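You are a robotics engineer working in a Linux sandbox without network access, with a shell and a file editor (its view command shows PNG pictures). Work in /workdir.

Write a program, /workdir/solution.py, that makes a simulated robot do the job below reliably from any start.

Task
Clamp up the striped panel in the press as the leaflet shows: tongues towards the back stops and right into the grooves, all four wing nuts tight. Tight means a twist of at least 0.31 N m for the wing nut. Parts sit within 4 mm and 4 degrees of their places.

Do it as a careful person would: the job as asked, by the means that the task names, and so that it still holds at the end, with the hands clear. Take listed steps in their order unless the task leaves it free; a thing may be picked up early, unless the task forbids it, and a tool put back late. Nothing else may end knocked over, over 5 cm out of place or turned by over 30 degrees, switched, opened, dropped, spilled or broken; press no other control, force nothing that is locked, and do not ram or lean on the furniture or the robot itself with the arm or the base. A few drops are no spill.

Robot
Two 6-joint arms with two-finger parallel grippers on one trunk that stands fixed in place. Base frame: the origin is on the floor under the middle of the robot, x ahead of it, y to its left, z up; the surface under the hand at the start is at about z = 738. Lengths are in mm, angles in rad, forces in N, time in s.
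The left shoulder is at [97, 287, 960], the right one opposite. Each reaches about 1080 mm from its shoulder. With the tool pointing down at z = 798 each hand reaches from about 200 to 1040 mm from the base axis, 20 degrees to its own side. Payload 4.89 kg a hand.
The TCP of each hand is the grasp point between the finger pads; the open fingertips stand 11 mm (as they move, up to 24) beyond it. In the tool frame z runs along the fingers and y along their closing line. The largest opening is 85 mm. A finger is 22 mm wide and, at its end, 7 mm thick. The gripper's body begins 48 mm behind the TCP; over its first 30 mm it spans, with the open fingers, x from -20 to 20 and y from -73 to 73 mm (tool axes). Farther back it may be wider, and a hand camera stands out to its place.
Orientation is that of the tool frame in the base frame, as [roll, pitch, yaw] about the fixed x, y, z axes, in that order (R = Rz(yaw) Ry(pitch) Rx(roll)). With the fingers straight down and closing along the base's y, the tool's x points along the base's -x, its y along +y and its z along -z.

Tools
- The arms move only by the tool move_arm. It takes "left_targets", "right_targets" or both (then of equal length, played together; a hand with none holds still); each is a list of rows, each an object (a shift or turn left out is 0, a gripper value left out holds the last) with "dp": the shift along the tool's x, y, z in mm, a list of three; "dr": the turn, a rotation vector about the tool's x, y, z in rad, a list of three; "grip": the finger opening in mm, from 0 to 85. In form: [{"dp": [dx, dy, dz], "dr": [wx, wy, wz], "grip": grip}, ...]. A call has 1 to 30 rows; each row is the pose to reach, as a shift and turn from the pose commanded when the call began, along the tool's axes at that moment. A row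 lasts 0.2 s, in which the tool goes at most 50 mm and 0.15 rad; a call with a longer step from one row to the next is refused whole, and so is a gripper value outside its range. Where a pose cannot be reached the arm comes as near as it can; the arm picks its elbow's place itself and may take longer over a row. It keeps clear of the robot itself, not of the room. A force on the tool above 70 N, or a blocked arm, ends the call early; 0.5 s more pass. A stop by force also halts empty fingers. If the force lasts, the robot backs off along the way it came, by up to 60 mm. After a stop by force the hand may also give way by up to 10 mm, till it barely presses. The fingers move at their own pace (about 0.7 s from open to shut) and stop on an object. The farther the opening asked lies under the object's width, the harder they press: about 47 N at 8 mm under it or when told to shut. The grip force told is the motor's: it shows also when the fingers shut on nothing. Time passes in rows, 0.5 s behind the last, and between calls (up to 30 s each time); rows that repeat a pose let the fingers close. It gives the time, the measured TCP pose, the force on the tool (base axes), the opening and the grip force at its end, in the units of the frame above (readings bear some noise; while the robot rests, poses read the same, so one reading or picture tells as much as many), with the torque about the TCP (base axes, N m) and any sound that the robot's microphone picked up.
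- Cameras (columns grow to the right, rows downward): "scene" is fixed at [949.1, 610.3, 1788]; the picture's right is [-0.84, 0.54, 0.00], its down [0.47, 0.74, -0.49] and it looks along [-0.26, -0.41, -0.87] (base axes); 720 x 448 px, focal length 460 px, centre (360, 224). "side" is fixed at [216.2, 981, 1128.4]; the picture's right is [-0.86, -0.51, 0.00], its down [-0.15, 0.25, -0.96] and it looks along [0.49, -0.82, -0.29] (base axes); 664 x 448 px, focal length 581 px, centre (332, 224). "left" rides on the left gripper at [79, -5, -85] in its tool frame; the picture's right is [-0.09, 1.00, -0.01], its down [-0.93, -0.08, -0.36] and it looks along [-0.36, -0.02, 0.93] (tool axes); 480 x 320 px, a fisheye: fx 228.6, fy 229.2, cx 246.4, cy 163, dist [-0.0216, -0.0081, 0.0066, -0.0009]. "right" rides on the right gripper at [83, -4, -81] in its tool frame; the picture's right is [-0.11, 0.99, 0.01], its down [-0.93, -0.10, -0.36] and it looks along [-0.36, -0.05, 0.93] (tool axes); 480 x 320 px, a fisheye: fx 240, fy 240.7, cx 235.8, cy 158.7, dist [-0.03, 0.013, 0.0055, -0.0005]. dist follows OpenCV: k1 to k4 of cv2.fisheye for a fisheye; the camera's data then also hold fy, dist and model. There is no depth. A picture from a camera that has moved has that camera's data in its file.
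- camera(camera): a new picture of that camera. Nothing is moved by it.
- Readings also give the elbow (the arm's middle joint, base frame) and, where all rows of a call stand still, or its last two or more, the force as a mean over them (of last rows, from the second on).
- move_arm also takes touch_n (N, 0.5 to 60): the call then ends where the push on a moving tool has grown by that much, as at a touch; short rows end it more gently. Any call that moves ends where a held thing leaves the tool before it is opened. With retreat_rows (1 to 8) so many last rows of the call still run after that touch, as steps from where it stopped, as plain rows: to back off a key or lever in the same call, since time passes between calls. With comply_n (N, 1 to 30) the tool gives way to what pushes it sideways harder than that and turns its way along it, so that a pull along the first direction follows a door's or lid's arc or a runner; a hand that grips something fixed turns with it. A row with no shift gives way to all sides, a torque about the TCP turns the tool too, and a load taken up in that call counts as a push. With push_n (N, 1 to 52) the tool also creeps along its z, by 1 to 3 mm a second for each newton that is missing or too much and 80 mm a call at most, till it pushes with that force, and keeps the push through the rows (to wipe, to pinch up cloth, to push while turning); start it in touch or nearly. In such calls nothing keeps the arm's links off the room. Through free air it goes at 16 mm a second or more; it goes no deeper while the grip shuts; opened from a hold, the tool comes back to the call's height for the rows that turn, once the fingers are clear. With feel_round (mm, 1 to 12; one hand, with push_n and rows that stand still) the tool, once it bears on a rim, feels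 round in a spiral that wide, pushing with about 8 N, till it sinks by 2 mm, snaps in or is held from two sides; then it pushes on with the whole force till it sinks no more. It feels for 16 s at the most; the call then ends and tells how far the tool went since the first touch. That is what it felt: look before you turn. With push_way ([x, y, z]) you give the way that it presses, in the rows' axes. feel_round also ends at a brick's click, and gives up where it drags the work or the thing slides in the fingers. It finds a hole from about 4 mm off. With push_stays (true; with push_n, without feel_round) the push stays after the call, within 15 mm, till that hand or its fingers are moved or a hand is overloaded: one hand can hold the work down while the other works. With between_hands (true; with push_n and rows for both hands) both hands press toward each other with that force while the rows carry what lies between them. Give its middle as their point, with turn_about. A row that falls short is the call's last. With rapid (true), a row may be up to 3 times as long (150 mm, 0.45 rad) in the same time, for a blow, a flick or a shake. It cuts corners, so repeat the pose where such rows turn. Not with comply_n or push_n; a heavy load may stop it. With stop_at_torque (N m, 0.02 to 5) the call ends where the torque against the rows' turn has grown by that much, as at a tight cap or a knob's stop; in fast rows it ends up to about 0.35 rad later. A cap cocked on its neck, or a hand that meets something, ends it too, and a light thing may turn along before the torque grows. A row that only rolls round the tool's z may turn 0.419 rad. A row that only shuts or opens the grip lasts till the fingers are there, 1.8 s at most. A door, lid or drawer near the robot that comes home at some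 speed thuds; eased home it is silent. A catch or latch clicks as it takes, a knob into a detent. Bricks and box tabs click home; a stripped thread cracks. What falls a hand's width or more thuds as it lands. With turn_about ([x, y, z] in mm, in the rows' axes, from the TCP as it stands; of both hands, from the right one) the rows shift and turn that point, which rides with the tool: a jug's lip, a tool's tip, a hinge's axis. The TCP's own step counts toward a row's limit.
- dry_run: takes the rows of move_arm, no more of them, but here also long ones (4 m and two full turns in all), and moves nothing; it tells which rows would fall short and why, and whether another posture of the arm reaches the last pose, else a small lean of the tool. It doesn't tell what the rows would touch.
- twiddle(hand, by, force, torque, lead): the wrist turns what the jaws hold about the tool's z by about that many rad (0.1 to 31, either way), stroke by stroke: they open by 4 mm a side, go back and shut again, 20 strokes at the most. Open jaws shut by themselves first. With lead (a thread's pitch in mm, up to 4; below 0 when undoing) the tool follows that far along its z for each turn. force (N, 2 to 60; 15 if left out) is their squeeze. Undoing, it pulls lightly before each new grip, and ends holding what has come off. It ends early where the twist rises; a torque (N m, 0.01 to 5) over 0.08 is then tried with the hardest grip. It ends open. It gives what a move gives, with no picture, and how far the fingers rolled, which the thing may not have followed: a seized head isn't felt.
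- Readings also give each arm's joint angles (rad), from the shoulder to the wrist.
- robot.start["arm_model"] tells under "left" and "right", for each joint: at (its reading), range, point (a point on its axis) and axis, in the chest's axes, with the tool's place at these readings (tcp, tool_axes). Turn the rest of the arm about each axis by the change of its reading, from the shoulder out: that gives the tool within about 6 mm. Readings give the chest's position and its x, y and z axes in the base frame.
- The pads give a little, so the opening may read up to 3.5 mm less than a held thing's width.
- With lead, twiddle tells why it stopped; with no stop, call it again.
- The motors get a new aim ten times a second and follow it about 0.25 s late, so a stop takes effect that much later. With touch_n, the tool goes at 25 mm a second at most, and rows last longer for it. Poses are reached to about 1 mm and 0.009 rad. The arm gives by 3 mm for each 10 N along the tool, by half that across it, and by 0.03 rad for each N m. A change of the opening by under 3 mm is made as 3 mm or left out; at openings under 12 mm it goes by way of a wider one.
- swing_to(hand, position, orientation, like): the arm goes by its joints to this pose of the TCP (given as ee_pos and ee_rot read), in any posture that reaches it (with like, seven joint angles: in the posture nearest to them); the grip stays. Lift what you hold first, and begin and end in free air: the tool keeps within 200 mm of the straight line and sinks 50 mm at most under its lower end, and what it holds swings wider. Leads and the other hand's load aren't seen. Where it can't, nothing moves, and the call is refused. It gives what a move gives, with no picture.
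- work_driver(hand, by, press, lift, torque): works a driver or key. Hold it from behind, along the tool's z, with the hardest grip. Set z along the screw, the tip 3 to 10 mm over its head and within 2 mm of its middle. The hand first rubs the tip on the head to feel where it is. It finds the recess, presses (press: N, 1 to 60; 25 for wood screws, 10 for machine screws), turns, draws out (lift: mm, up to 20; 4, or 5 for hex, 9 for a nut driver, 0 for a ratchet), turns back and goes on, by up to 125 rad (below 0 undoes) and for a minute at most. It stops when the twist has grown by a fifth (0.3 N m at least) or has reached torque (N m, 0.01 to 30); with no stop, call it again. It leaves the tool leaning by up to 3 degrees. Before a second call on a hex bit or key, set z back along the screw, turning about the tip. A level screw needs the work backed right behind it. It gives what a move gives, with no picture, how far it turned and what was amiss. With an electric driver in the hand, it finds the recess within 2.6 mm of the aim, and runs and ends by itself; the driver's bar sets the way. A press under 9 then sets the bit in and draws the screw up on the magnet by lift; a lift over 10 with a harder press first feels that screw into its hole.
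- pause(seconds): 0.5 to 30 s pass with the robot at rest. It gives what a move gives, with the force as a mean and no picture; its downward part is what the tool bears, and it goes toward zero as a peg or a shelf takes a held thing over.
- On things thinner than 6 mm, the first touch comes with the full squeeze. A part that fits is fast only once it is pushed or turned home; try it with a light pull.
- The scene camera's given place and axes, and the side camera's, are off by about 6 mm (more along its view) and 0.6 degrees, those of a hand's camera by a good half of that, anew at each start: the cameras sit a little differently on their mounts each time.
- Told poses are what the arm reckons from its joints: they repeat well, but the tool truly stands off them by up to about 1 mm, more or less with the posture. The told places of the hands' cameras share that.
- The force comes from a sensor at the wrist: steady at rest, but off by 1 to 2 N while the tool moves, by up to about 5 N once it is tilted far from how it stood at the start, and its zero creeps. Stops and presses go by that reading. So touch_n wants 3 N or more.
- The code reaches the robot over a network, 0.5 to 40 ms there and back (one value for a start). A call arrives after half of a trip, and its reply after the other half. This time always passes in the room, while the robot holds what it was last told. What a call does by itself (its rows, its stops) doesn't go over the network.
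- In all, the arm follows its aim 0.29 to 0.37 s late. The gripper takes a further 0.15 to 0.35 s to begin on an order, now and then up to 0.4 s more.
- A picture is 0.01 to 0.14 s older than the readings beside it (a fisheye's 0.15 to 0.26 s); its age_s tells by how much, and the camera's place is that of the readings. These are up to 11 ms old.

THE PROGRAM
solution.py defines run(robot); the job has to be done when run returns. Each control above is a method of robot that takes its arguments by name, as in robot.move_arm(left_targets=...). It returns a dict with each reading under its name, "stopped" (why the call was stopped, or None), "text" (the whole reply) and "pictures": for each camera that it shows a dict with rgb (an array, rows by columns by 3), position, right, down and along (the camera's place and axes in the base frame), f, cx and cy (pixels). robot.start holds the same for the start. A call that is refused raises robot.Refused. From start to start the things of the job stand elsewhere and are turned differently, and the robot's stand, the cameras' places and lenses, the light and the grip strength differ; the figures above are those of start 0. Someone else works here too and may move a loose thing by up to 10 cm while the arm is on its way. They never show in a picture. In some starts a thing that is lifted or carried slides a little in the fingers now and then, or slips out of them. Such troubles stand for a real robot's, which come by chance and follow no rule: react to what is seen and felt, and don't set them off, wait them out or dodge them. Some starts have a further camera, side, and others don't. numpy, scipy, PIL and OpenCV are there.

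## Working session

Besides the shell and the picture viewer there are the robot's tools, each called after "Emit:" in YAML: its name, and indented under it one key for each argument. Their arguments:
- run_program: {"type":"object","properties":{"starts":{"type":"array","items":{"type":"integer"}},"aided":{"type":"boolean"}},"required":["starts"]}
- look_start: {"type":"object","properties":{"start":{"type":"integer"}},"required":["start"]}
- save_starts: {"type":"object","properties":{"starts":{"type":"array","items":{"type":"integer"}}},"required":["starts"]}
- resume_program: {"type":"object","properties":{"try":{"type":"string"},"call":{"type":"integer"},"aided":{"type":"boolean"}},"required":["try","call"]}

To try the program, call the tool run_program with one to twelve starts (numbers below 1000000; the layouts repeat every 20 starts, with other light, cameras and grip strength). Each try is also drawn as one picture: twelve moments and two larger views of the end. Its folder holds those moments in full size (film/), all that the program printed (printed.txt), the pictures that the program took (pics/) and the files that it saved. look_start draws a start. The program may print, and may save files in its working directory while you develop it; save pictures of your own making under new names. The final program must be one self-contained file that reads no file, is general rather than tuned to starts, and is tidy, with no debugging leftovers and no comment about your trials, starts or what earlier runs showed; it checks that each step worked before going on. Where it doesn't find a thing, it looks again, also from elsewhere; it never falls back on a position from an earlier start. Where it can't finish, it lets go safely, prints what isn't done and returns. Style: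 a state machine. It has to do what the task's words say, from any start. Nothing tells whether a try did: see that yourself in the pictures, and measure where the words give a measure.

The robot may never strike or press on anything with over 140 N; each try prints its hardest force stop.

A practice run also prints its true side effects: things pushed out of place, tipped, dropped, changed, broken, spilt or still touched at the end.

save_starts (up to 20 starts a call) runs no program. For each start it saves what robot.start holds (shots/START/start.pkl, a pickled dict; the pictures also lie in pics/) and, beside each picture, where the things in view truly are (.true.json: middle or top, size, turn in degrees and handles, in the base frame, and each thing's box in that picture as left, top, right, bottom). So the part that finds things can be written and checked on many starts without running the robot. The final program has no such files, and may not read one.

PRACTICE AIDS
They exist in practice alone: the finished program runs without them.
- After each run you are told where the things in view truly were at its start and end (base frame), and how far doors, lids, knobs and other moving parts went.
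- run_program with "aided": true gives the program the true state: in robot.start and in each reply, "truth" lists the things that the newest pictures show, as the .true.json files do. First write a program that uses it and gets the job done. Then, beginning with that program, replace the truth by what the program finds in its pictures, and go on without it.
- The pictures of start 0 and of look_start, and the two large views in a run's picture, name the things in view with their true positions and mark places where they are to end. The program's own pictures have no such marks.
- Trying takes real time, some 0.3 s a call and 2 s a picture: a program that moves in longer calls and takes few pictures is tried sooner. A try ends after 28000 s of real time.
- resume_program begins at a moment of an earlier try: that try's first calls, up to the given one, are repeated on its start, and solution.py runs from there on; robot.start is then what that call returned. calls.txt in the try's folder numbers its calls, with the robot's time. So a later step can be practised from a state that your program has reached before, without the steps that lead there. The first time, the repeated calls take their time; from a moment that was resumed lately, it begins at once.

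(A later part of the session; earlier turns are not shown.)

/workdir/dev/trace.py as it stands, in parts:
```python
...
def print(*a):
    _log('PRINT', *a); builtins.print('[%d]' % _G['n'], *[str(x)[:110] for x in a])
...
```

```bash
cd /workdir && sed -n 420,570p src/50_job.py; cat build.py; cat dev/trace.py
```

```text
            Body(BAR, press.world([0, side * RAIL_Y, self.BED + STAVE_HEIGHT]), turn_z(press.yaw + yaw), press.scale)
            for yaw in (0, PI)])
        if not taken:
            return self.choose_step
        hand, seat = taken
        studs = (STUD_TOP - self.BED - STAVE_HEIGHT) * seat.scale
        for x, y, yaw in ((0, 0, 0), (0, 1.2, 0), (0, -1.2, 0), (1.2, 0, 0), (-1.2, 0, 0), (0, 0, 0.01), (0, 0, -0.01)):
            target = seat.shifted(x, y).turned(yaw=yaw)
            if not self.bring(hand, target, studs + 4):
                raise Mishap("the bar has shifted in the fingers")
            if abs(self.lower(hand, target)) < 4:
                self.bars.append(seat)
                hand.release(hand.gap + 14)
                hand.rise(50)
                return self.choose_step
        raise Mishap("the bar does not go over the studs")

    def stance(self, hand, screw):
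        """The direction in which a hand faces a stud, and the least lean with which it reaches it."""
        place = screw.top(hand.press) + UP * 55
        yaw = hand.heading(place)
        leans = [lean for lean in np.arange(0, 0.41, 0.02) if hand.spare_reach(place, pointing_down(yaw, lean)) > 16]
        return yaw, min(leans, default=np.inf)

    def start_nut(self):
        """Sets a nut on a bare stud, gives it a first turn and tries it with a light pull."""
        screw = next(screw for screw in self.screws if not screw.caught_at)
        nuts = self.stock("nut")
        nearer = self.nearer_hand(nuts[0].body.place)
        hand = min(self.hands, key=lambda hand: self.stance(hand, screw)[1] + 0.05 * (hand is not nearer))
        yaw, lean = self.stance(hand, screw)
        if not np.isfinite(lean):
            raise Stuck(f"no hand reaches the {screw.name} stud")
        taken = self.fetch(nuts, [hand], lambda part: nut_grasps(part, lean), lambda press: [
            Body(NUT, screw.top(press), turn_z(yaw + 0.3 + side * PI / 2), press.scale) for side in (1, -1)])
        if not taken:
            return self.choose_step
        seat = taken[1]
        for radius, angle in [(0, 0), *itertools.product((1.6, 3.0), np.arange(6) * PI / 3)]:
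            target = seat.shifted(radius * np.cos(angle), radius * np.sin(angle))
            if not self.bring(hand, target, 4):
                raise Mishap("the nut has shifted in the fingers")
            if self.lower(hand, target, 4) < -5:
                continue
            nut = hand.held_body()
            hand.move(*tool_pose(hand.load, nut.turned(yaw=-0.6).shifted(z=-0.5)), roll=0.1)
            hand.feel(UP * 7, 4, step=1.2)
            if hand.held_body().place[2] - nut.place[2] < 3:
                screw.caught_at, screw.turned, screw.yaw = nut.place[2], 0.6, hand.held_body().yaw
                hand.release(hand.gap + 14)
                return self.run_down
        raise Mishap("the nut does not take the thread")

    def engage(self, hand, screw):
        """Stands the fingers either side of a nut's wings, with the wrist wound back for a stroke."""
        nut, (heading, lean) = screw.nut(hand.press), self.stance(hand, screw)
        wound = 1.2 + wrap(screw.yaw - heading - 1.2, PI)
        axes = pointing_down(heading, lean) @ turn_z(-wound)
        place = nut.world([0, 0, 16]) - axes[:, 2] * (fingertip(self.SPANNER_GAP) - 7 * nut.scale)
        opening = WING_SPAN * nut.scale + 14
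        if np.linalg.norm(hand.aim - place) < 12:
            hand.release(opening)
            hand.move(place)
            hand.move(place, axes, roll=0.4 if hand.aim_axes[:, 2] @ axes[:, 2] > 1 - 1e-9 else 0.128, rest=1)
        else:
            self.disengage()
            self.travel(hand, place + UP * 34, axes, grip=opening, rest=1)
            if hand.feel(place - hand.aim, 8, step=5):
                raise Mishap(f"the fingers met something at the {screw.name} nut")
        hand.move(grip=self.SPANNER_GAP, rest=1)
        if hand.gap > self.SPANNER_GAP + 6:
            screw.yaw += PI / 2
            raise Mishap(f"the wings of the {screw.name} nut stand across the fingers")

    def disengage(self):
        for hand in self.hands:
            if any(np.linalg.norm(hand.place - screw.top(self.press)) < 45 for screw in self.screws):
                hand.release(WING_SPAN * self.press.scale + 14)
                hand.rise(40)

    def stroke(self, hand, screw, angle, limit, pace):
        """Turns a nut on by an angle, or until it resists with the limit; notes the twist that it then has."""
        self.engage(hand, screw)
        start, zero = hand.aim_axes, hand.torque
        hand.move(axes=start @ turn_z(self.BACKLASH - 0.2), roll=0.3)
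        stopped = hand.attempt(axes=start @ turn_z(self.BACKLASH + angle), roll=pace, stop_at_torque=limit)
        rolled = hand.yaw_and_lean(hand.place, start)[0] - hand.yaw_and_lean(hand.place, hand.axes)[0]
        advance = max(rolled - self.BACKLASH, 0.0)
        screw.turned += advance
        screw.yaw -= advance
        screw.twist = limit if stopped and "torque grew" in stopped else 0.0
        if stopped and not screw.twist:
            raise Mishap(f"the {hand.name} arm was stopped at the {screw.name} nut")
        return advance, (hand.torque - zero) @ hand.axes[:, 2]

    def run_down(self):
        """Runs the newest nut down to just above the bar; one nut alone would tip the bar."""
        screw = next(screw for screw in self.screws if screw.caught_at and screw.turned < self.FREE_RUN - 1)
        hand = min(self.hands, key=lambda hand: (np.linalg.norm(hand.place - screw.top(self.press)) > 60,
                                                 self.stance(hand, screw)[1]))
        while screw.turned < self.FREE_RUN - 0.1 and not screw.twist:
            self.stroke(hand, screw, min(PI, self.FREE_RUN - screw.turned), self.SNUG + 0.1, 0.35)
        return self.choose_step

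    def tighten(self):
        """Draws the two nuts of a bar down by turns, so that the bar stays level."""
        side = next(screw.y for screw in self.screws if screw.twist < self.ENOUGH)
        hand = self.left if side > 0 else self.right
        pair = [screw for screw in reversed(self.screws) if screw.y == side]
        for limit, pace in ((self.SNUG, 0.15), (self.TIGHT, 0.05), (self.TIGHT, 0.05)):
            for _ in range(6):
                for screw in pair:
                    self.stroke(hand, screw, PI, limit, pace)
                if all(screw.twist for screw in pair):
                    break
            else:
                raise Stuck("a nut turns without getting tight")
        self.disengage()
        return self.choose_step

    def free_hands(self):
        for hand in self.hands:
            if hand.part and hand.gap < 3:
                hand.part = hand.load = None
            if hand.place[2] < self.table + 150:
                hand.rise(self.table + 150 - hand.place[2], step=15)
            if hand.part:
                self.put_aside(hand)

    def recover(self):
        self.free_hands()
        return self.find_bearings

    def withdraw(self):
        try:
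            self.free_hands()
            for hand in self.hands:
                self.park(hand)
        except (Mishap, Stuck, self.robot.Refused) as trouble:
            print(f"Trouble in withdrawing: {trouble}.")
        undone = [f"stave {row + 1} is not home" for row in range(self.staves_home, len(self.STAVE_KINDS))]
        undone += [f"bar {number + 1} is not laid" for number in range(len(self.bars), 2)]
        undone += [f"the {screw.name} nut is not tight" for screw in self.screws if screw.twist < self.ENOUGH]
        print(f"Not done: {', '.join(undone)}." if undone else "The panel is clamped up.")


def run(robot):
    Job(robot).run()
"""build.py [final] | [resume TRY N FIRST [extra.py]]"""
import sys,glob,pickle
s=''.join(open(f).read() for f in sorted(glob.glob('/workdir/src/*.py')))
a=sys.argv[1:]
if a[:1]!=['final']: s+=open('/workdir/dev/trace.py').read()
if a[:1]==['resume']:
    s+='\n_RESUME=%r\n'%pickle.dumps((int(a[2]),pickle.load(open(f'/workdir/runs/{a[1]}/state_{a[2]}.pkl','rb')),a[3]))
    for f in a[4:]: s+=open(f).read()
elif a[:1]==['with']:
    for f in a[1:]: s+=open(f).read()
compile(s,'solution.py','exec'); open('/workdir/solution.py','w').write(s)


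# ---- development tracing
import pickle, time, traceback, builtins
np.set_printoptions(precision=2, suppress=True, linewidth=220)
_L = open('trace.txt', 'w'); _G = {'t': 0, 'n': 0, 'job': None, 'views': []}
def _log(*a):
    builtins.print('%4d %6.1f' % (_G['n'], _G['t']), *a, file=_L, flush=True)
def print(*a):
    _log('PRINT', *a); builtins.print('[%d]' % _G['n'], *[str(x)[:110] for x in a])
def _rel(p):
    j = _G['job']
    return np.asarray(p) if not (j and j.press) else (np.asarray(p) - j.press.place) @ j.press.axes
class _Robot:
    def __init__(s, r): s.r = r; s.start = r.start; s.Refused = r.Refused
    def __getattr__(s, k):
        def f(**kw):
            o = getattr(s.r, k)(**kw); _G['n'] += 1; _G['t'] = o.get('time', _G['t'])
            ex = [l for l in o['text'].split('\n') if l and not l.startswith(('time', 'left_', 'right_', 'chest'))]
            if k != 'camera':
                h = 'left' if 'left_targets' in kw or kw.get('hand') == 'left' else 'right'
                _log('   .', h[0], len(kw.get(h + '_targets', ())), {a: b for a, b in kw.items() if 'targets' not in a} or '', _rel(o[h + '_ee_pos']), 'F', np.array(o[h + '_force']), 'Tz', o[h + '_ft_torque'][2], 'gap', o[h + '_finger_gap'], ' '.join(e[:150] for e in ex))
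            return o
        return f
def _wrap(cls, name, after=None, before=None):
    f = getattr(cls, name)
    @functools.wraps(f)
    def g(self, *a, **k):
        if before: before(self, *a, **k)
        r = f(self, *a, **k)
        if after: _log(name, after(self, r, *a, **k))
        return r
    setattr(cls, name, g)
def _b(b): return '%s %.1f' % (_rel(b.place), np.degrees(b.yaw))
def _snap(name):
    def f(j):
        _log('STATE', name)
        rb = j.robot
        for o in (j, *j.hands): o.robot = None
        try: pickle.dump(_pack(j), open('state_%d.pkl' % _G['n'], 'wb'))
        finally:
            for o in (j, *j.hands): o.robot = rb
    return f
_SH = {k: v for k, v in globals().items() if isinstance(v, Shape)}
def _pack(o, memo=None):
    memo = {} if memo is None else memo
    if isinstance(o, Shape): return {'@shape': [k for k, v in _SH.items() if v is o][0]}
    if isinstance(o, (list, tuple)): return [_pack(x, memo) for x in o]
    if type(o).__name__ in ('Job', 'Hand', 'Body', 'Part', 'Screw', 'Grasp'):
        if id(o) not in memo:
            memo[id(o)] = d = {'@cls': type(o).__name__}; d.update({k: _pack(v, memo) for k, v in vars(o).items()})
        return memo[id(o)]
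    return o
def _unpack(o, memo):
    if isinstance(o, list): return [_unpack(x, memo) for x in o]
    if isinstance(o, dict) and '@shape' in o: return _SH[o['@shape']]
    if isinstance(o, dict) and '@cls' in o:
        if id(o) not in memo:
            memo[id(o)] = x = object.__new__(globals()[o['@cls']]); vars(x).update({k: _unpack(v, memo) for k, v in o.items() if k != '@cls'})
        return memo[id(o)]
    return o
for _n in 'find_bearings sort_staves lay_stave push_home lay_bar start_nut run_down tighten recover withdraw check_work'.split():
    if hasattr(Job, _n): _wrap(Job, _n, before=_snap(_n))
_wrap(Bench, 'calibrate', lambda s, r, h: (h.name, h.press.place, round(np.degrees(h.press.yaw), 2), round(h.press.scale * 260, 1), h.mount * [1, 1, 1, 1e3, 1e3, 1e3]))
_wrap(Bench, 'survey', lambda s, r, *a: '; '.join(p.kind + ' ' + _b(p.body) for p in s.loose))
_wrap(Bench, 'inspect', lambda s, r, p: (p.kind, p.tongued, p.groove, _b(p.body)))
_wrap(Bench, 'best_grasp', lambda s, r, p, c: (p.kind, r[0] and r[0].name, r[1] and (r[1].offset, r[1].axes[:, 2], round(r[1].opening - r[1].width, 1)), round(r[2], 1)))
_wrap(Bench, 'sight_load', lambda s, r, h, *a: (r, h.load.place, 1e3 * rotvec(h.load.axes @ _G['la'].T)), lambda s, h, *a: (_G.update(la=h.load.axes), _log('load before', h.load.place)))
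_wrap(Bench, 'lower', lambda s, r, *a, **k: round(r, 2))
_wrap(Job, 'stroke', lambda s, r, h, sc, *a, **k: (sc.name, np.array(r), 'half turns %.2f' % (sc.turned / PI), sc.twist))
def _wf(name, fmt):
    f = globals()[name]
    def g(*a, **k):
        r = f(*a, **k); _log('  ', name, fmt(r, *a)); return r
    globals()[name] = g
_wf('best_fit', lambda r, g, *a: '%s sup %.2f moved %s' % (_b(r[0]), r[1], g[0].local(r[0].place)))
_wf('tongue_sign', lambda r, *a: (a[2], round(r, 2)))
_wf('groove_sign', lambda r, *a: (a[2], round(r, 2)))
_look = Hand.look
def _look2(h):
    v = _look(h); _G['views'].append(dict(n=_G['n'], hand=h.name, place=h.place, axes=h.axes, gap=h.gap, view={**vars(v), 'rgb': v.rgb.astype(np.uint8), 'usable': np.packbits(v.usable)})); return v
Hand.look = _look2
def run(robot):
    rb = _Robot(robot); job = Job(rb)
    try:
        if '_RESUME' in globals():
            _G['n'], state, first = pickle.loads(_RESUME); old = _unpack(state, {})
            for new, h in zip(job.hands, old.hands): vars(h).update({k: v for k, v in vars(new).items() if k not in vars(h)})
            vars(job).update(vars(old))
            for o in (job, *job.hands): o.robot = rb
            real = job.find_bearings
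            def once():
                job.find_bearings = real
                return globals()[first](job) if first in globals() else getattr(job, first)
            job.find_bearings = once
        _G['job'] = job
        job.run()
    except Exception:
        _log(traceback.format_exc()); builtins.print(traceback.format_exc()[-600:])
    finally:
        pickle.dump(_G['views'], open('views.pkl', 'wb'))
```

```bash
cd /workdir; ls runs/016_start0; wc -l runs/016_start*/trace.txt; tail -n 130 runs/016_start0/trace.txt | cut -c1-220
```

```text
calls.txt
film
film.png
pics
printed.txt
solution.py
state_0.pkl
state_106.pkl
state_126.pkl
state_133.pkl
state_153.pkl
state_160.pkl
state_181.pkl
state_188.pkl
state_207.pkl
state_214.pkl
state_230.pkl
state_246.pkl
state_264.pkl
state_306.pkl
state_347.pkl
state_389.pkl
state_413.pkl
state_455.pkl
state_47.pkl
state_473.pkl
state_515.pkl
state_53.pkl
state_535.pkl
state_536.pkl
state_537.pkl
state_538.pkl
state_555.pkl
state_60.pkl
state_618.pkl
state_619.pkl
state_620.pkl
state_621.pkl
state_622.pkl
state_639.pkl
state_67.pkl
state_672.pkl
state_673.pkl
state_674.pkl
state_675.pkl
state_676.pkl
state_693.pkl
state_726.pkl
state_727.pkl
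state_728.pkl
state_729.pkl
state_73.pkl
state_80.pkl
state_99.pkl
trace.txt
views.pkl
   915 runs/016_start0/trace.txt
  1117 runs/016_start41/trace.txt
  1093 runs/016_start44/trace.txt
  3125 total
 639 1118.3    best_fit [ -3.25 -60.48   0.  ] 6.2 sup 0.33 moved [ 1.   -0.23  0.  ]
 639 1118.3    best_fit [ -9.28 101.19   0.  ] 3.6 sup 0.45 moved [6.71 0.08 0.  ]
 639 1118.3    best_fit [-432.26  493.81    0.  ] -89.3 sup 0.41 moved [4.63 2.   0.  ]
 639 1118.3    best_fit [-431.99  339.19    0.  ] -88.9 sup 0.45 moved [5.22 4.34 0.  ]
 639 1118.3    best_fit [ -12.48 -107.86    0.  ] 5.6 sup 0.49 moved [6.45 0.68 0.  ]
 639 1118.3    best_fit [-26.97 -11.21   0.  ] -89.2 sup 0.44 moved [3.62 1.12 0.  ]
 639 1118.3    best_fit [6.77 2.1  0.  ] -89.7 sup 0.45 moved [-9.91 -0.29  0.  ]
 639 1118.3 survey 
 639 1118.3 STATE tighten
 640 1123.8    . r 7  [-217.93 -482.78  351.72] F [ 0.9  0.  -1. ] Tz 0.02 gap 85.1 right joints allow a turn about the tool's z of: [3.491, -2.443] stops so far: 4, the hardest at 148 N
 641 1128.1    . l 18  [-114.86   81.87  135.22] F [-0.1 -0.1  0.4] Tz 0.03 gap 57.1 left joints allow a turn about the tool's z of: [4.887, -1.047] stops so far: 4, the hardest at 148 N
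 642 1130.1    . l 7 {'touch_n': 8} [-115.55   82.18  101.72] F [ 0.  -0.5  0. ] Tz 0.03 gap 57.1 left joints allow a turn about the tool's z of: [4.887, -1.047] stops so far: 4, the hardest at 148 N
 643 1131.7    . l 2  [-116.06   82.09  103.92] F [-2.1  0.2  5.3] Tz 0.03 gap 24.1 left joints allow a turn about the tool's z of: [4.887, -1.047] stops so far: 4, the hardest at 148 N
 644 1132.7    . l 2  [-115.16   81.48  103.82] F [ 1.6 -1.8  5.1] Tz 0.09 gap 24.4 left joints allow a turn about the tool's z of: [4.363, -1.571] stops so far: 4, the hardest at 148 N
 645 1137.2    . l 23 {'stop_at_torque': 0.15} [-115.56   81.78  103.52] F [-0.1  0.   1.3] Tz 0.02 gap 24.1 left joints allow a turn about the tool's z of: [2.618, -3.491] stops so far: 4, the hardest at 148 N stopped i
 645 1137.2 stroke ('front left', array([1.66, 0.01]), 'half turns 9.82', 0.15)
 646 1138.5    . l 1  [-115.56   81.78  103.42] F [ 0.  -0.7  0.2] Tz 0.03 gap 57.1 left joints allow a turn about the tool's z of: [2.618, -3.491] stops so far: 4, the hardest at 148 N
 647 1139.3    . l 1  [-115.06   81.88  143.22] F [ 0.4 -0.1 -0.1] Tz 0.01 gap 57.1 left joints allow a turn about the tool's z of: [2.618, -3.491] stops so far: 4, the hardest at 148 N
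 648 1144.3    . l 22  [114.96  81.85 145.72] F [-0.2 -0.8  0.3] Tz 0.02 gap 57.1 left joints allow a turn about the tool's z of: [4.887, -1.047] stops so far: 4, the hardest at 148 N
 649 1146.3    . l 7 {'touch_n': 8} [115.06  81.65 111.82] F [ 0.4 -0.5  0.2] Tz 0.04 gap 57.1 left joints allow a turn about the tool's z of: [4.887, -1.047] stops so far: 4, the hardest at 148 N
 650 1148.0    . l 2  [114.96  81.55 111.82] F [ 0.3 -0.4  0.3] Tz 0.02 gap 24.1 left joints allow a turn about the tool's z of: [4.887, -1.047] stops so far: 4, the hardest at 148 N
 651 1149.0    . l 2  [114.96  81.55 111.82] F [ 0.5 -0.9  0.2] Tz 0.02 gap 24.1 left joints allow a turn about the tool's z of: [4.538, -1.571] stops so far: 4, the hardest at 148 N
 652 1150.1    . l 23 {'stop_at_torque': 0.15} [115.77  82.34 111.92] F [ 0.4 -0.5  0.1] Tz 0.02 gap 24.1 left joints allow a turn about the tool's z of: [4.363, -1.745] stops so far: 4, the hardest at 148 N stopped in r
 652 1150.1 stroke ('back left', array([ 0., -0.]), 'half turns 9.20', 0.15)
 653 1151.5    . l 1  [115.77  82.34 111.92] F [ 0.5 -0.3  0.2] Tz 0.01 gap 57.1 left joints allow a turn about the tool's z of: [4.363, -1.745] stops so far: 4, the hardest at 148 N
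 654 1152.3    . l 1  [116.17  82.54 151.92] F [ 0.3 -0.3 -0.4] Tz 0.02 gap 57.1 left joints allow a turn about the tool's z of: [4.363, -1.745] stops so far: 4, the hardest at 148 N
 655 1155.3    . l 12  [-114.24   83.06  147.02] F [ 0.3 -0.3 -0.1] Tz 0.02 gap 57.1 left joints allow a turn about the tool's z of: [3.142, -2.793] stops so far: 4, the hardest at 148 N
 656 1157.3    . l 7 {'touch_n': 8} [-113.84   83.06  112.82] F [ 0.2 -0.1  0.1] Tz 0.02 gap 57.1 left joints allow a turn about the tool's z of: [3.142, -2.793] stops so far: 4, the hardest at 148 N
 657 1159.0    . l 2  [-113.84   83.06  112.82] F [ 0.1 -0.3  0.1] Tz 0.02 gap 24.1 left joints allow a turn about the tool's z of: [3.142, -2.793] stops so far: 4, the hardest at 148 N
 658 1160.0    . l 2  [-113.84   82.96  112.92] F [ 0.1 -0.6  0.4] Tz 0.03 gap 24.1 left joints allow a turn about the tool's z of: [2.793, -3.316] stops so far: 4, the hardest at 148 N
 659 1166.6    . l 30 {'stop_at_torque': 0.55} [-115.26   81.78  112.42] F [-3.5 -5.1  0.5] Tz -0.12 gap 24.8 left joints allow a turn about the tool's z of: [4.189, -1.745] stops so far: 4, the hardest at 148 N
 660 1173.0    . l 29 {'stop_at_torque': 0.55} [-114.35   82.17  112.62] F [-2.  -3.2  0.6] Tz -0.04 gap 24.8 left joints allow a turn about the tool's z of: [5.585, -0.349] stops so far: 4, the hardest at 148 N
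 660 1173.0 stroke ('front left', array([0.  , 0.06]), 'half turns 9.82', 0.0)
 661 1174.4    . l 1  [-113.95   82.76  112.82] F [-0.3 -0.5  0.1] Tz 0.02 gap 57.8 left joints allow a turn about the tool's z of: [5.585, -0.349] stops so far: 4, the hardest at 148 N
 662 1175.3    . l 1  [-114.34   83.17  153.02] F [ 0.  -0.3  0.1] Tz 0.02 gap 57.8 left joints allow a turn about the tool's z of: [5.585, -0.349] stops so far: 4, the hardest at 148 N
 663 1177.3    . l 7  [114.55  81.16 145.72] F [-0.1 -0.4  0.2] Tz 0.02 gap 57.8 left joints allow a turn about the tool's z of: [4.887, -1.047] stops so far: 4, the hardest at 148 N
 664 1179.3    . l 7 {'touch_n': 8} [114.65  81.26 111.52] F [ 0.1 -0.5  0.5] Tz 0.04 gap 57.8 left joints allow a turn about the tool's z of: [4.887, -1.047] stops so far: 4, the hardest at 148 N
 665 1180.9    . l 2  [114.65  81.26 111.52] F [ 0.2 -0.6  0.4] Tz 0.05 gap 23.8 left joints allow a turn about the tool's z of: [4.887, -1.047] stops so far: 4, the hardest at 148 N
 666 1181.9    . l 2  [114.65  81.16 111.62] F [ 0.1 -0.6  0.5] Tz 0.03 gap 23.8 left joints allow a turn about the tool's z of: [4.538, -1.571] stops so far: 4, the hardest at 148 N
 667 1183.9    . l 30 {'stop_at_torque': 0.55} [115.96  81.94 111.72] F [ 0.9 -1.1 -0.1] Tz 0.14 gap 24.4 left joints allow a turn about the tool's z of: [4.189, -1.745] stops so far: 4, the hardest at 148 N stopped in r
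 667 1183.9 stroke ('back left', array([ 0.07, -0.09]), 'half turns 9.22', 0.55)
 668 1185.3    . l 1  [116.06  81.94 111.72] F [ 0.  -0.7  0.2] Tz 0.03 gap 57.1 left joints allow a turn about the tool's z of: [4.189, -1.745] stops so far: 4, the hardest at 148 N
 669 1186.1    . l 1  [116.17  82.14 151.02] F [ 0.4 -0.4 -0.1] Tz 0.03 gap 57.1 left joints allow a turn about the tool's z of: [4.189, -1.745] stops so far: 4, the hardest at 148 N
 670 1189.0    . l 11  [-114.35   82.17  146.32] F [ 0.1 -0.4  0.2] Tz 0.03 gap 57.1 left joints allow a turn about the tool's z of: [3.142, -2.793] stops so far: 4, the hardest at 148 N
 671 1191.0    . l 7 {'touch_n': 8} [-114.56   81.97  112.12] F [ 0.2 -0.7  0. ] Tz 0.03 gap 57.1 left joints allow a turn about the tool's z of: [3.142, -2.793] stops so far: 4, the hardest at 148 N
 672 1192.4    . l 2  [-114.56   81.57  112.42] F [ 0.  -3.7  1.1] Tz -0.03 gap 43.2 left joints allow a turn about the tool's z of: [3.142, -2.793] stops so far: 4, the hardest at 148 N
 672 1192.4 PRINT Trouble: the wings of the front left nut stand across the fingers.
 672 1192.4 STATE recover
 673 1193.7    . l 3  [-114.66   81.87  113.52] F [ 5.6 -1.8 -2.8] Tz -0.03 gap 43.2 left joints allow a turn about the tool's z of: [3.142, -2.793] stops so far: 5, the hardest at 148 N stopped in row 3 (left hand): the
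 673 1193.7 PRINT Trouble: the left arm was stopped: stopped in row 3 (left hand): the force on the tool passed its limit at 86 N (the readings are from after the stop); the commanded pose is now the measured one.
 673 1193.7 STATE recover
 674 1195.0    . l 3  [-114.86   81.67  114.92] F [ 5.  -1.6 -1.9] Tz -0.02 gap 43.2 left joints allow a turn about the tool's z of: [3.142, -2.793] stops so far: 6, the hardest at 148 N stopped in row 3 (left hand): the
 674 1195.0 PRINT Trouble: the left arm was stopped: stopped in row 3 (left hand): the force on the tool passed its limit at 85 N (the readings are from after the stop); the commanded pose is now the measured one.
 674 1195.0 STATE recover
 675 1196.2    . l 3  [-115.56   81.68  126.52] F [4.2 0.5 5. ] Tz 0.06 gap 24.4 left joints allow a turn about the tool's z of: [3.142, -2.793] stops so far: 7, the hardest at 148 N stopped in row 3 (left hand): the for
 675 1196.2 PRINT Trouble: the left arm was stopped: stopped in row 3 (left hand): the force on the tool passed its limit at 123 N (the readings are from after the stop); the commanded pose is now the measured one.
 675 1196.2 STATE recover
 676 1197.3    . l 2  [-116.75   82.2   139.72] F [ 0.1 -0.6  0.1] Tz 0.02 gap 23.8 left joints allow a turn about the tool's z of: [3.142, -2.793] stops so far: 7, the hardest at 148 N
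 676 1197.3 STATE find_bearings
 677 1200.7    . l 14  [ 92.37 244.98 340.82] F [ 0.8 -0.8 -0.6] Tz 0.06 gap 85.1 left joints allow a turn about the tool's z of: [2.967, -2.967] stops so far: 7, the hardest at 148 N
 679 1203.2    . l 9  [115.49 474.18 341.02] F [ 1.  -1.4 -0.6] Tz 0.08 gap 85.1 left joints allow a turn about the tool's z of: [2.793, -3.316] stops so far: 7, the hardest at 148 N
 681 1205.6    . l 9  [-144.88  478.22  341.72] F [ 0.4 -0.5  0.1] Tz 0.02 gap 85.1 left joints allow a turn about the tool's z of: [2.618, -3.316] stops so far: 7, the hardest at 148 N
 683 1208.3    . l 10  [-188.08  198.38  342.22] F [0.  0.1 0.3] Tz 0.02 gap 85.1 left joints allow a turn about the tool's z of: [3.142, -2.793] stops so far: 7, the hardest at 148 N
 685 1210.3    . l 7  [-204.97  479.33  342.22] F [ 0.2 -1.   0.1] Tz 0.03 gap 85.1 left joints allow a turn about the tool's z of: [2.443, -3.491] stops so far: 7, the hardest at 148 N
 686 1213.4    . r 12  [  85.47 -256.38  353.02] F [ 1.1 -0.3 -1. ] Tz -0.02 gap 85.1 right joints allow a turn about the tool's z of: [2.967, -2.967] stops so far: 7, the hardest at 148 N
 688 1215.8    . r 9  [ 102.75 -486.43  353.42] F [ 1.5 -0.6 -1.4] Tz -0.01 gap 85.1 right joints allow a turn about the tool's z of: [3.316, -2.793] stops so far: 7, the hardest at 148 N
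 690 1218.3    . r 9  [-157.33 -483.5   352.02] F [ 0.6 -0.9 -0.7] Tz 0.0 gap 85.1 right joints allow a turn about the tool's z of: [3.316, -2.618] stops so far: 7, the hardest at 148 N
 692 1221.0    . r 10  [-193.42 -202.59  351.62] F [ 0.7 -0.7 -0.7] Tz 0.0 gap 85.1 right joints allow a turn about the tool's z of: [2.793, -3.142] stops so far: 7, the hardest at 148 N
 693 1221.0    best_fit [44.   57.45  0.  ] 0.6 sup 0.30 moved [-5.73 -0.55  0.  ]
 693 1221.0    best_fit [ -2.34 -59.67   0.  ] 5.9 sup 0.33 moved [5.38 0.12 0.  ]
 693 1221.0    best_fit [-34.61 104.87   0.  ] 1.0 sup 0.54 moved [-4.49  0.27  0.  ]
 693 1221.0    best_fit [-432.18  492.39    0.  ] -89.3 sup 0.45 moved [6.02 2.11 0.  ]
 693 1221.0    best_fit [-431.95  339.39    0.  ] -88.8 sup 0.45 moved [5.02 4.37 0.  ]
 693 1221.0    best_fit [  60.12 -102.8     0.  ] 5.7 sup 0.44 moved [ 5.39 -0.16  0.  ]
 693 1221.0    best_fit [-27.85 -10.58   0.  ] 81.9 sup 0.24 moved [-2.94 -0.72  0.  ]
 693 1221.0    best_fit [-441.58  -65.36    0.  ] -90.3 sup 0.23 moved [0.45 0.3  0.  ]
 693 1221.0    best_fit [  6.   -11.27   0.  ] -89.2 sup 0.45 moved [ 3.24 -0.87  0.  ]
 693 1221.0 survey 
 693 1221.0 STATE tighten
 694 1226.2    . r 7  [-218.13 -482.78  351.82] F [ 0.5 -0.2 -1. ] Tz 0.01 gap 85.1 right joints allow a turn about the tool's z of: [3.491, -2.443] stops so far: 7, the hardest at 148 N
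 695 1230.5    . l 18  [-115.47   81.18  135.92] F [ 0.2 -0.4  0. ] Tz 0.03 gap 57.1 left joints allow a turn about the tool's z of: [4.712, -1.222] stops so far: 7, the hardest at 148 N
 696 1232.5    . l 7 {'touch_n': 8} [-115.77   81.29  101.42] F [-0.2 -0.8  0. ] Tz 0.02 gap 57.1 left joints allow a turn about the tool's z of: [4.712, -1.222] stops so far: 7, the hardest at 148 N
 697 1234.1    . l 2  [-115.36   81.38  103.92] F [-1.  -0.3  4.5] Tz 0.04 gap 24.4 left joints allow a turn about the tool's z of: [4.712, -1.222] stops so far: 7, the hardest at 148 N
 698 1235.1    . l 2  [-115.36   81.48  103.82] F [ 0.  -0.7  4.2] Tz 0.08 gap 24.8 left joints allow a turn about the tool's z of: [4.363, -1.745] stops so far: 7, the hardest at 148 N
 699 1239.3    . l 23 {'stop_at_torque': 0.15} [-115.46   81.68  103.72] F [ 0.2 -0.8  0.3] Tz 0.02 gap 24.4 left joints allow a turn about the tool's z of: [2.793, -3.316] stops so far: 7, the hardest at 148 N stopped i
 699 1239.3 stroke ('front left', array([1.36, 0.02]), 'half turns 10.26', 0.15)
 700 1240.8    . l 1  [-115.46   81.68  103.62] F [ 0.  -1.   0.3] Tz 0.03 gap 57.1 left joints allow a turn about the tool's z of: [2.793, -3.316] stops so far: 7, the hardest at 148 N
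 701 1241.6    . l 1  [-115.86   81.99  143.52] F [ 0.  -0.3 -0.3] Tz 0.03 gap 57.1 left joints allow a turn about the tool's z of: [2.793, -3.316] stops so far: 7, the hardest at 148 N
 702 1246.2    . l 20  [114.65  80.76 145.42] F [ 0.1 -0.9  0.1] Tz 0.02 gap 57.1 left joints allow a turn about the tool's z of: [4.887, -1.047] stops so far: 7, the hardest at 148 N
 703 1248.2    . l 7 {'touch_n': 8} [114.65  80.66 111.72] F [-0.1 -0.8  0.1] Tz 0.04 gap 57.1 left joints allow a turn about the tool's z of: [4.887, -1.047] stops so far: 7, the hardest at 148 N
 704 1249.8    . l 2  [114.65  80.66 111.72] F [ 0.2 -0.8  0. ] Tz 0.02 gap 24.4 left joints allow a turn about the tool's z of: [4.887, -1.047] stops so far: 7, the hardest at 148 N
 705 1250.8    . l 2  [114.65  80.66 111.82] F [ 0.  -0.9  0.3] Tz 0.03 gap 24.4 left joints allow a turn about the tool's z of: [4.363, -1.571] stops so far: 7, the hardest at 148 N
 706 1252.0    . l 23 {'stop_at_torque': 0.15} [116.16  81.34 111.72] F [ 1.1 -1.3  0.2] Tz 0.48 gap 22.4 left joints allow a turn about the tool's z of: [4.189, -1.745] stops so far: 7, the hardest at 148 N stopped in r
 706 1252.0 stroke ('back left', array([ 0.  , -0.46]), 'half turns 9.22', 0.15)
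 707 1253.2    . l 1  [116.16  81.44 111.72] F [ 0.1 -0.8  0.3] Tz 0.03 gap 56.8 left joints allow a turn about the tool's z of: [4.189, -1.745] stops so far: 7, the hardest at 148 N
 708 1254.0    . l 1  [115.96  81.64 151.32] F [ 0.  -0.3 -0.1] Tz 0.01 gap 56.8 left joints allow a turn about the tool's z of: [4.189, -1.745] stops so far: 7, the hardest at 148 N
 709 1256.5    . l 9  [-114.75   82.57  146.42] F [ 0.3 -0.7  0.2] Tz 0.03 gap 56.8 left joints allow a turn about the tool's z of: [3.491, -2.618] stops so far: 7, the hardest at 148 N
 710 1258.5    . l 7 {'touch_n': 8} [-114.86   81.97  112.12] F [ 0.1 -0.8 -0.1] Tz 0.03 gap 56.8 left joints allow a turn about the tool's z of: [3.491, -2.618] stops so far: 7, the hardest at 148 N
 711 1260.1    . l 2  [-114.86   81.97  112.12] F [ 0.3 -0.6  0.1] Tz 0.03 gap 24.1 left joints allow a turn about the tool's z of: [3.491, -2.618] stops so far: 7, the hardest at 148 N
 712 1261.1    . l 2  [-114.86   81.97  112.12] F [ 0.1 -0.7  0.4] Tz 0.04 gap 24.1 left joints allow a turn about the tool's z of: [2.967, -2.967] stops so far: 7, the hardest at 148 N
 713 1267.7    . l 30 {'stop_at_torque': 0.55} [-114.66   81.57  112.22] F [-1.5 -3.5  0.5] Tz -0.13 gap 24.8 left joints allow a turn about the tool's z of: [4.363, -1.571] stops so far: 7, the hardest at 148 N
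 714 1274.2    . l 29 {'stop_at_torque': 0.55} [-114.56   81.77  112.32] F [-0.2 -1.3  0.2] Tz -0.05 gap 24.8 left joints allow a turn about the tool's z of: [5.934, -0.175] stops so far: 7, the hardest at 148 N
 714 1274.2 stroke ('front left', array([0.  , 0.08]), 'half turns 10.26', 0.0)
 715 1275.6    . l 1  [-114.15   82.66  112.12] F [ 0.3 -0.9 -0.1] Tz 0.03 gap 57.8 left joints allow a turn about the tool's z of: [5.934, -0.175] stops so far: 7, the hardest at 148 N
 716 1276.4    . l 1  [-114.54   83.07  152.62] F [ 0.1 -0.8 -0.2] Tz 0.01 gap 57.8 left joints allow a turn about the tool's z of: [5.934, -0.175] stops so far: 7, the hardest at 148 N
 717 1279.0    . l 10  [114.16  81.67 145.42] F [-0.2 -0.5  0. ] Tz 0.03 gap 57.8 left joints allow a turn about the tool's z of: [4.887, -1.047] stops so far: 7, the hardest at 148 N
 718 1281.0    . l 7 {'touch_n': 8} [113.86  81.77 111.32] F [ 0.  -1.2  0.4] Tz 0.04 gap 57.8 left joints allow a turn about the tool's z of: [4.887, -1.047] stops so far: 7, the hardest at 148 N
 719 1282.7    . l 2  [113.76  81.77 111.42] F [ 0.1 -1.3  0.4] Tz 0.03 gap 24.4 left joints allow a turn about the tool's z of: [4.887, -1.047] stops so far: 7, the hardest at 148 N
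 720 1283.7    . l 2  [113.86  81.67 111.52] F [ 0.2 -0.6  0.5] Tz 0.03 gap 24.4 left joints allow a turn about the tool's z of: [4.363, -1.571] stops so far: 7, the hardest at 148 N
 721 1285.7    . l 30 {'stop_at_torque': 0.55} [116.07  82.14 111.52] F [ 1.  -1.6  0.7] Tz 0.46 gap 24.4 left joints allow a turn about the tool's z of: [4.014, -1.92] stops so far: 7, the hardest at 148 N stopped in ro
 721 1285.7 stroke ('back left', array([ 0.09, -0.43]), 'half turns 9.25', 0.55)
 722 1287.2    . l 1  [116.07  82.24 111.72] F [-0.2 -0.7  0. ] Tz 0.01 gap 57.1 left joints allow a turn about the tool's z of: [4.014, -1.92] stops so far: 7, the hardest at 148 N
 723 1288.0    . l 1  [115.58  82.85 151.72] F [-0.1 -1.  -0.1] Tz 0.03 gap 57.1 left joints allow a turn about the tool's z of: [4.014, -1.92] stops so far: 7, the hardest at 148 N
 724 1290.4    . l 9  [-114.94   83.37  146.22] F [ 0.  -0.8  0.2] Tz 0.03 gap 57.1 left joints allow a turn about the tool's z of: [3.491, -2.618] stops so far: 7, the hardest at 148 N
 725 1292.4    . l 7 {'touch_n': 8} [-114.54   83.27  111.62] F [-0.1 -0.5  0.4] Tz 0.03 gap 57.1 left joints allow a turn about the tool's z of: [3.491, -2.618] stops so far: 7, the hardest at 148 N
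 726 1294.0    . l 2  [-114.46   81.67  112.32] F [-0.4 -4.3  1.9] Tz 0.04 gap 43.2 left joints allow a turn about the tool's z of: [3.491, -2.618] stops so far: 7, the hardest at 148 N
 726 1294.0 PRINT Trouble: the wings of the front left nut stand across the fingers.
 726 1294.0 STATE recover
 727 1295.3    . l 3  [-114.96   81.47  113.82] F [ 2.2 -2.7 -0.9] Tz 0.01 gap 43.2 left joints allow a turn about the tool's z of: [3.491, -2.618] stops so far: 8, the hardest at 148 N stopped in row 3 (left hand): the 
 727 1295.3 PRINT Trouble: the left arm was stopped: stopped in row 3 (left hand): the force on the tool passed its limit at 87 N (the readings are from after the stop); the commanded pose is now the measured one.
 727 1295.3 STATE recover
 728 1296.6    . l 3  [-114.96   81.47  114.22] F [ 6.7 -1.  -4.5] Tz 0.01 gap 43.2 left joints allow a turn about the tool's z of: [3.491, -2.618] stops so far: 9, the hardest at 148 N stopped in row 3 (left hand): the 
 728 1296.6 PRINT Trouble: the left arm was stopped: stopped in row 3 (left hand): the force on the tool passed its limit at 85 N (the readings are from after the stop); the commanded pose is now the measured one.
 728 1296.6 STATE recover
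 729 1297.9    . l 3  [-115.36   81.38  115.62] F [ 5.1 -1.5 -2.2] Tz -0.01 gap 43.2 left joints allow a turn about the tool's z of: [3.491, -2.618] stops so far: 10, the hardest at 148 N stopped in row 3 (left hand): th
 729 1297.9 PRINT Trouble: the left arm was stopped: stopped in row 3 (left hand): the force on the tool passed its limit at 85 N (the readings are from after the stop); the commanded pose is now the measured one.
 729 1297.9 STATE withdraw
 730 1299.2    . l 3  [-116.46   81.89  150.82] F [ 0.2 -0.5  0.5] Tz 0.03 gap 24.4 left joints allow a turn about the tool's z of: [3.491, -2.618] stops so far: 10, the hardest at 148 N stopped in row 3 (left hand): the
 730 1299.2 PRINT Trouble in withdrawing: the left arm was stopped: stopped in row 3 (left hand): the held thing left the tool; the commanded pose is now the measured one.
 730 1299.2 PRINT Not done: the front left nut is not tight, the back right nut is not tight, the front right nut is not tight.
```

```bash
cd /workdir && cat > dev/t.py <<'E'
"""t.py RUN FROM TO [grep]: compact trace"""
import sys,re
run,a,b=sys.argv[1],int(sys.argv[2]),int(sys.argv[3]); pat=sys.argv[4] if len(sys.argv)>4 else None
for l in open(f'/workdir/runs/{run}/trace.txt'):
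    m=re.match(r'\s*(\d+)\s+[\d.]+\s+(.*)',l)
    if not m: continue
    if not a<=int(m[1])<=b: continue
    s=m[2]
    s=re.sub(r"(left|right) joints allow[^\]]*\]",'',s); s=re.sub(r'stops so far: \d+, the hardest at \d+ N','',s)
    s=re.sub(r'\((left|right) hand\)','',s); s=s.replace('the commanded pose is now the measured one.','').replace('stopped in row','STOP')
    s=re.sub(r'\s+',' ',s).replace('[ ','[').replace("'",'')
    if pat and not re.search(pat,s): continue
    print(m[1],s[:190])
E
python3 dev/t.py 016_start0 473 536
```

```text
473 . r 1 [-115.9 -83.63 113.92] F [0.3 -0.1 -0.9] Tz 0.0 gap 57.8 
473 STATE run_down
474 . r 1 [-115.9 -83.63 113.92] F [0.4 0. -0.5] Tz 0.0 gap 57.8 
475 . r 1 [-113.7 -83.56 119.62] F [0.2 0.3 -0.5] Tz 0.0 gap 57.8 
476 . r 14 [-113.5 -83.06 119.82] F [0.2 0. -0.5] Tz 0.0 gap 57.8 
477 . r 2 [-113.5 -83.06 119.82] F [0.2 0.1 -0.3] Tz 0.01 gap 23.8 
478 . r 2 [-113.5 -83.16 119.82] F [0.2 0. -0.6] Tz -0.01 gap 23.8 
479 . r 10 {stop_at_torque: 0.25} [-113.9 -83.36 119.72] F [-0.8 -0.4 -1.3] Tz 0.01 gap 24.1 
479 stroke (front right, array([3.14, 0. ]), half turns 1.19, 0.0)
480 . r 1 [-113.9 -83.36 119.72] F [0.4 -0.2 -0.1] Tz -0.01 gap 56.8 
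481 . r 1 [-113.9 -83.36 119.72] F [0.9 -0.2 -0.1] Tz -0.02 gap 56.8 
482 . r 11 [-113.5 -83.06 119.02] F [0.6 0.2 0.1] Tz 0.01 gap 56.8 
483 . r 2 [-113.5 -83.16 119.02] F [0.4 0. -0.1] Tz 0.01 gap 24.1 
484 . r 2 [-113.4 -83.16 119.02] F [0.8 0.1 -0.7] Tz -0.01 gap 24.1 
485 . r 10 {stop_at_torque: 0.25} [-113.8 -83.26 118.72] F [-1.3 -1.3 -0.3] Tz 0.03 gap 24.1 
485 stroke (front right, array([3.15, -0.02]), half turns 2.19, 0.0)
486 . r 1 [-113.8 -83.26 118.72] F [0.9 -0.2 -0.7] Tz -0.01 gap 56.8 
487 . r 1 [-113.8 -83.26 118.72] F [0.6 0. -0.5] Tz -0.02 gap 56.8 
488 . r 11 [-113.8 -83.26 118.72] F [0.5 -0.4 -0.2] Tz 0.0 gap 56.8 
489 . r 2 [-113.8 -83.26 118.72] F [0.3 -0.2 -0.4] Tz 0.0 gap 24.1 
490 . r 2 [-113.8 -83.36 118.72] F [1. -0.1 -0.6] Tz 0.0 gap 24.1 
491 . r 10 {stop_at_torque: 0.25} [-113.8 -83.06 118.12] F [-1. -1.5 -0.5] Tz 0.03 gap 24.1 
491 stroke (front right, array([3.14, -0.03]), half turns 3.19, 0.0)
492 . r 1 [-113.8 -83.06 118.12] F [0.7 0.2 -0.9] Tz 0.0 gap 57.1 
493 . r 1 [-113.8 -83.06 118.12] F [0.5 0. -0.6] Tz -0.01 gap 57.1 
494 . r 11 [-113.5 -83.06 118.12] F [0.9 0.1 -0.6] Tz 0.0 gap 57.1 
495 . r 2 [-113.39 -82.96 118.02] F [0.7 0.1 -0.6] Tz 0.01 gap 24.1 
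496 . r 2 [-113.49 -82.96 118.02] F [0.6 -0.1 -0.6] Tz -0.01 gap 24.1 
497 . r 10 {stop_at_torque: 0.25} [-113.6 -83.36 117.32] F [0.1 -0.3 -1.3] Tz 0.01 gap 24.1 
497 stroke (front right, array([3.14, 0. ]), half turns 4.19, 0.0)
498 . r 1 [-113.6 -83.46 117.32] F [0.6 -0.2 -1. ] Tz 0.01 gap 57.1 
499 . r 1 [-113.6 -83.46 117.32] F [0.8 -0.1 -1. ] Tz 0.01 gap 57.1 
500 . r 11 [-113.6 -83.46 117.32] F [0.6 0.1 -1.1] Tz 0.0 gap 57.1 
501 . r 2 [-113.6 -83.56 117.32] F [0.9 0.2 -0.8] Tz 0.01 gap 24.1 
502 . r 2 [-113.5 -83.56 117.42] F [0.8 0.3 -0.8] Tz -0.01 gap 24.1 
503 . r 10 {stop_at_torque: 0.25} [-113.4 -83.36 116.82] F [-1.6 -1.4 -0.9] Tz 0.02 gap 24.1 
503 stroke (front right, array([3.14, -0.01]), half turns 5.19, 0.0)
504 . r 1 [-113.4 -83.36 116.92] F [0.6 -0.1 -0.7] Tz -0.02 gap 57.1 
505 . r 1 [-113.4 -83.36 116.82] F [0.6 0.3 -0.7] Tz -0.01 gap 57.1 
506 . r 11 [-113.3 -83.16 116.92] F [0.7 -0.2 -0.9] Tz 0.0 gap 57.1 
507 . r 2 [-113.3 -83.16 116.92] F [0.6 -0.1 -1. ] Tz -0.01 gap 24.1 
508 . r 2 [-113.1 -83.07 116.42] F [1.2 -0.4 -0.9] Tz 0.0 gap 24.1 
509 . r 10 {stop_at_torque: 0.25} [-113.49 -82.96 116.12] F [-0.9 -1.7 -0.4] Tz 0.01 gap 24.1 
509 stroke (front right, array([3.15, -0.02]), half turns 6.19, 0.0)
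510 . r 1 [-113.29 -82.76 116.32] F [0.4 -0.1 -0.7] Tz -0.01 gap 57.1 
511 . r 1 [-113.29 -82.76 116.32] F [0.6 -0.3 -1.1] Tz -0.01 gap 57.1 
512 . r 11 [-113.29 -82.86 116.32] F [0.3 0.2 -1.2] Tz 0.0 gap 57.1 
513 . r 2 [-113.29 -82.86 116.32] F [0.7 0.4 -1. ] Tz 0.0 gap 24.1 
514 . r 2 [-113.29 -82.96 116.32] F [0.3 0.3 -1. ] Tz 0.0 gap 24.4 
515 . r 8 {stop_at_torque: 0.25} [-113.6 -83.26 116.02] F [-0.9 -1.3 -1.2] Tz 0.05 gap 24.4 
515 stroke (front right, array([2.54, -0.05]), half turns 7.00, 0.0)
515 STATE tighten
516 . r 1 [-113.19 -82.86 116.02] F [0.5 0. -1.1] Tz 0.01 gap 57.1 
517 . r 1 [-113.4 -83.26 155.72] F [0.3 0.3 -0.9] Tz -0.03 gap 57.1 
518 . r 18 [-216.93 -482.69 351.52] F [0.6 0.2 -1. ] Tz -0.01 gap 57.1 
519 . l 15 [-113.17 80.65 148.12] F [0.2 0. 0.3] Tz 0.01 gap 57.8 
520 . l 7 {touch_n: 8} [-113.37 80.65 114.72] F [0.4 -0.3 0.2] Tz 0.03 gap 57.8 
521 . l 2 [-113.37 80.65 114.62] F [0.5 -0.2 0.1] Tz 0.02 gap 23.8 
522 . l 2 [-113.17 80.65 114.82] F [0.2 -0.6 -0.2] Tz 0.02 gap 23.8 
523 . l 20 {stop_at_torque: 0.15} [-113.96 81.56 114.92] F [-0.8 1.5 -0.1] Tz -0.01 gap 24.1 
523 stroke (front left, array([0. , 0.03]), half turns 7.00, 0.0)
524 . l 1 [-113.07 80.75 114.72] F [0.4 -0.4 -0.2] Tz 0.02 gap 56.8 
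525 . l 1 [-113.76 81.56 154.42] F [0.3 -0.5 -0.2] Tz 0.01 gap 56.8 
526 . l 7 [115.17 82.05 147.32] F [0.3 -0.6 0.1] Tz 0.02 gap 56.8 
527 . l 7 {touch_n: 8} [115.17 82.05 113.32] F [0.6 -0.4 0.2] Tz 0.02 gap 56.8 
528 . l 2 [115.17 82.05 113.42] F [0.6 -0.6 0.3] Tz 0.02 gap 24.1 
529 . l 2 [115.16 81.95 113.52] F [0.3 -0.5 -0.1] Tz 0.03 gap 24.1 
530 . l 23 {stop_at_torque: 0.15} [114.96 81.85 112.92] F [0.9 1.7 0. ] Tz 0.06 gap 24.1 
530 stroke (back left, array([3.14, -0.04]), half turns 8.00, 0.0)
531 . l 1 [114.96 81.85 112.92] F [0.2 0.1 0.2] Tz 0.02 gap 56.8 
532 . l 1 [115.16 81.95 152.62] F [0. -0.5 -0.1] Tz 0.0 gap 56.8 
533 . l 9 [-113.57 81.06 148.92] F [0.2 -0.3 0.5] Tz 0.02 gap 56.8 
534 . l 7 {touch_n: 8} [-113.67 80.96 113.82] F [0.2 0. 0.5] Tz 0.02 gap 56.8 
535 . l 2 [-113.57 81.06 114.02] F [0.3 -0.2 0.6] Tz 0.03 gap 42.9 
535 PRINT Trouble: the wings of the front left nut stand across the fingers.
535 STATE recover
536 . l 3 [-114.06 81.46 126.82] F [-3.8 2. 24.1] Tz -0.04 gap 28.7 STOP 3 : the force on the tool passed its limit at 82 N (the readings are from after the stop); the commanded pose is now the 
536 PRINT Trouble: the left arm was stopped: STOP 3 : the force on the tool passed its limit at 82 N (the readings are from after the stop); 
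536 STATE recover
```

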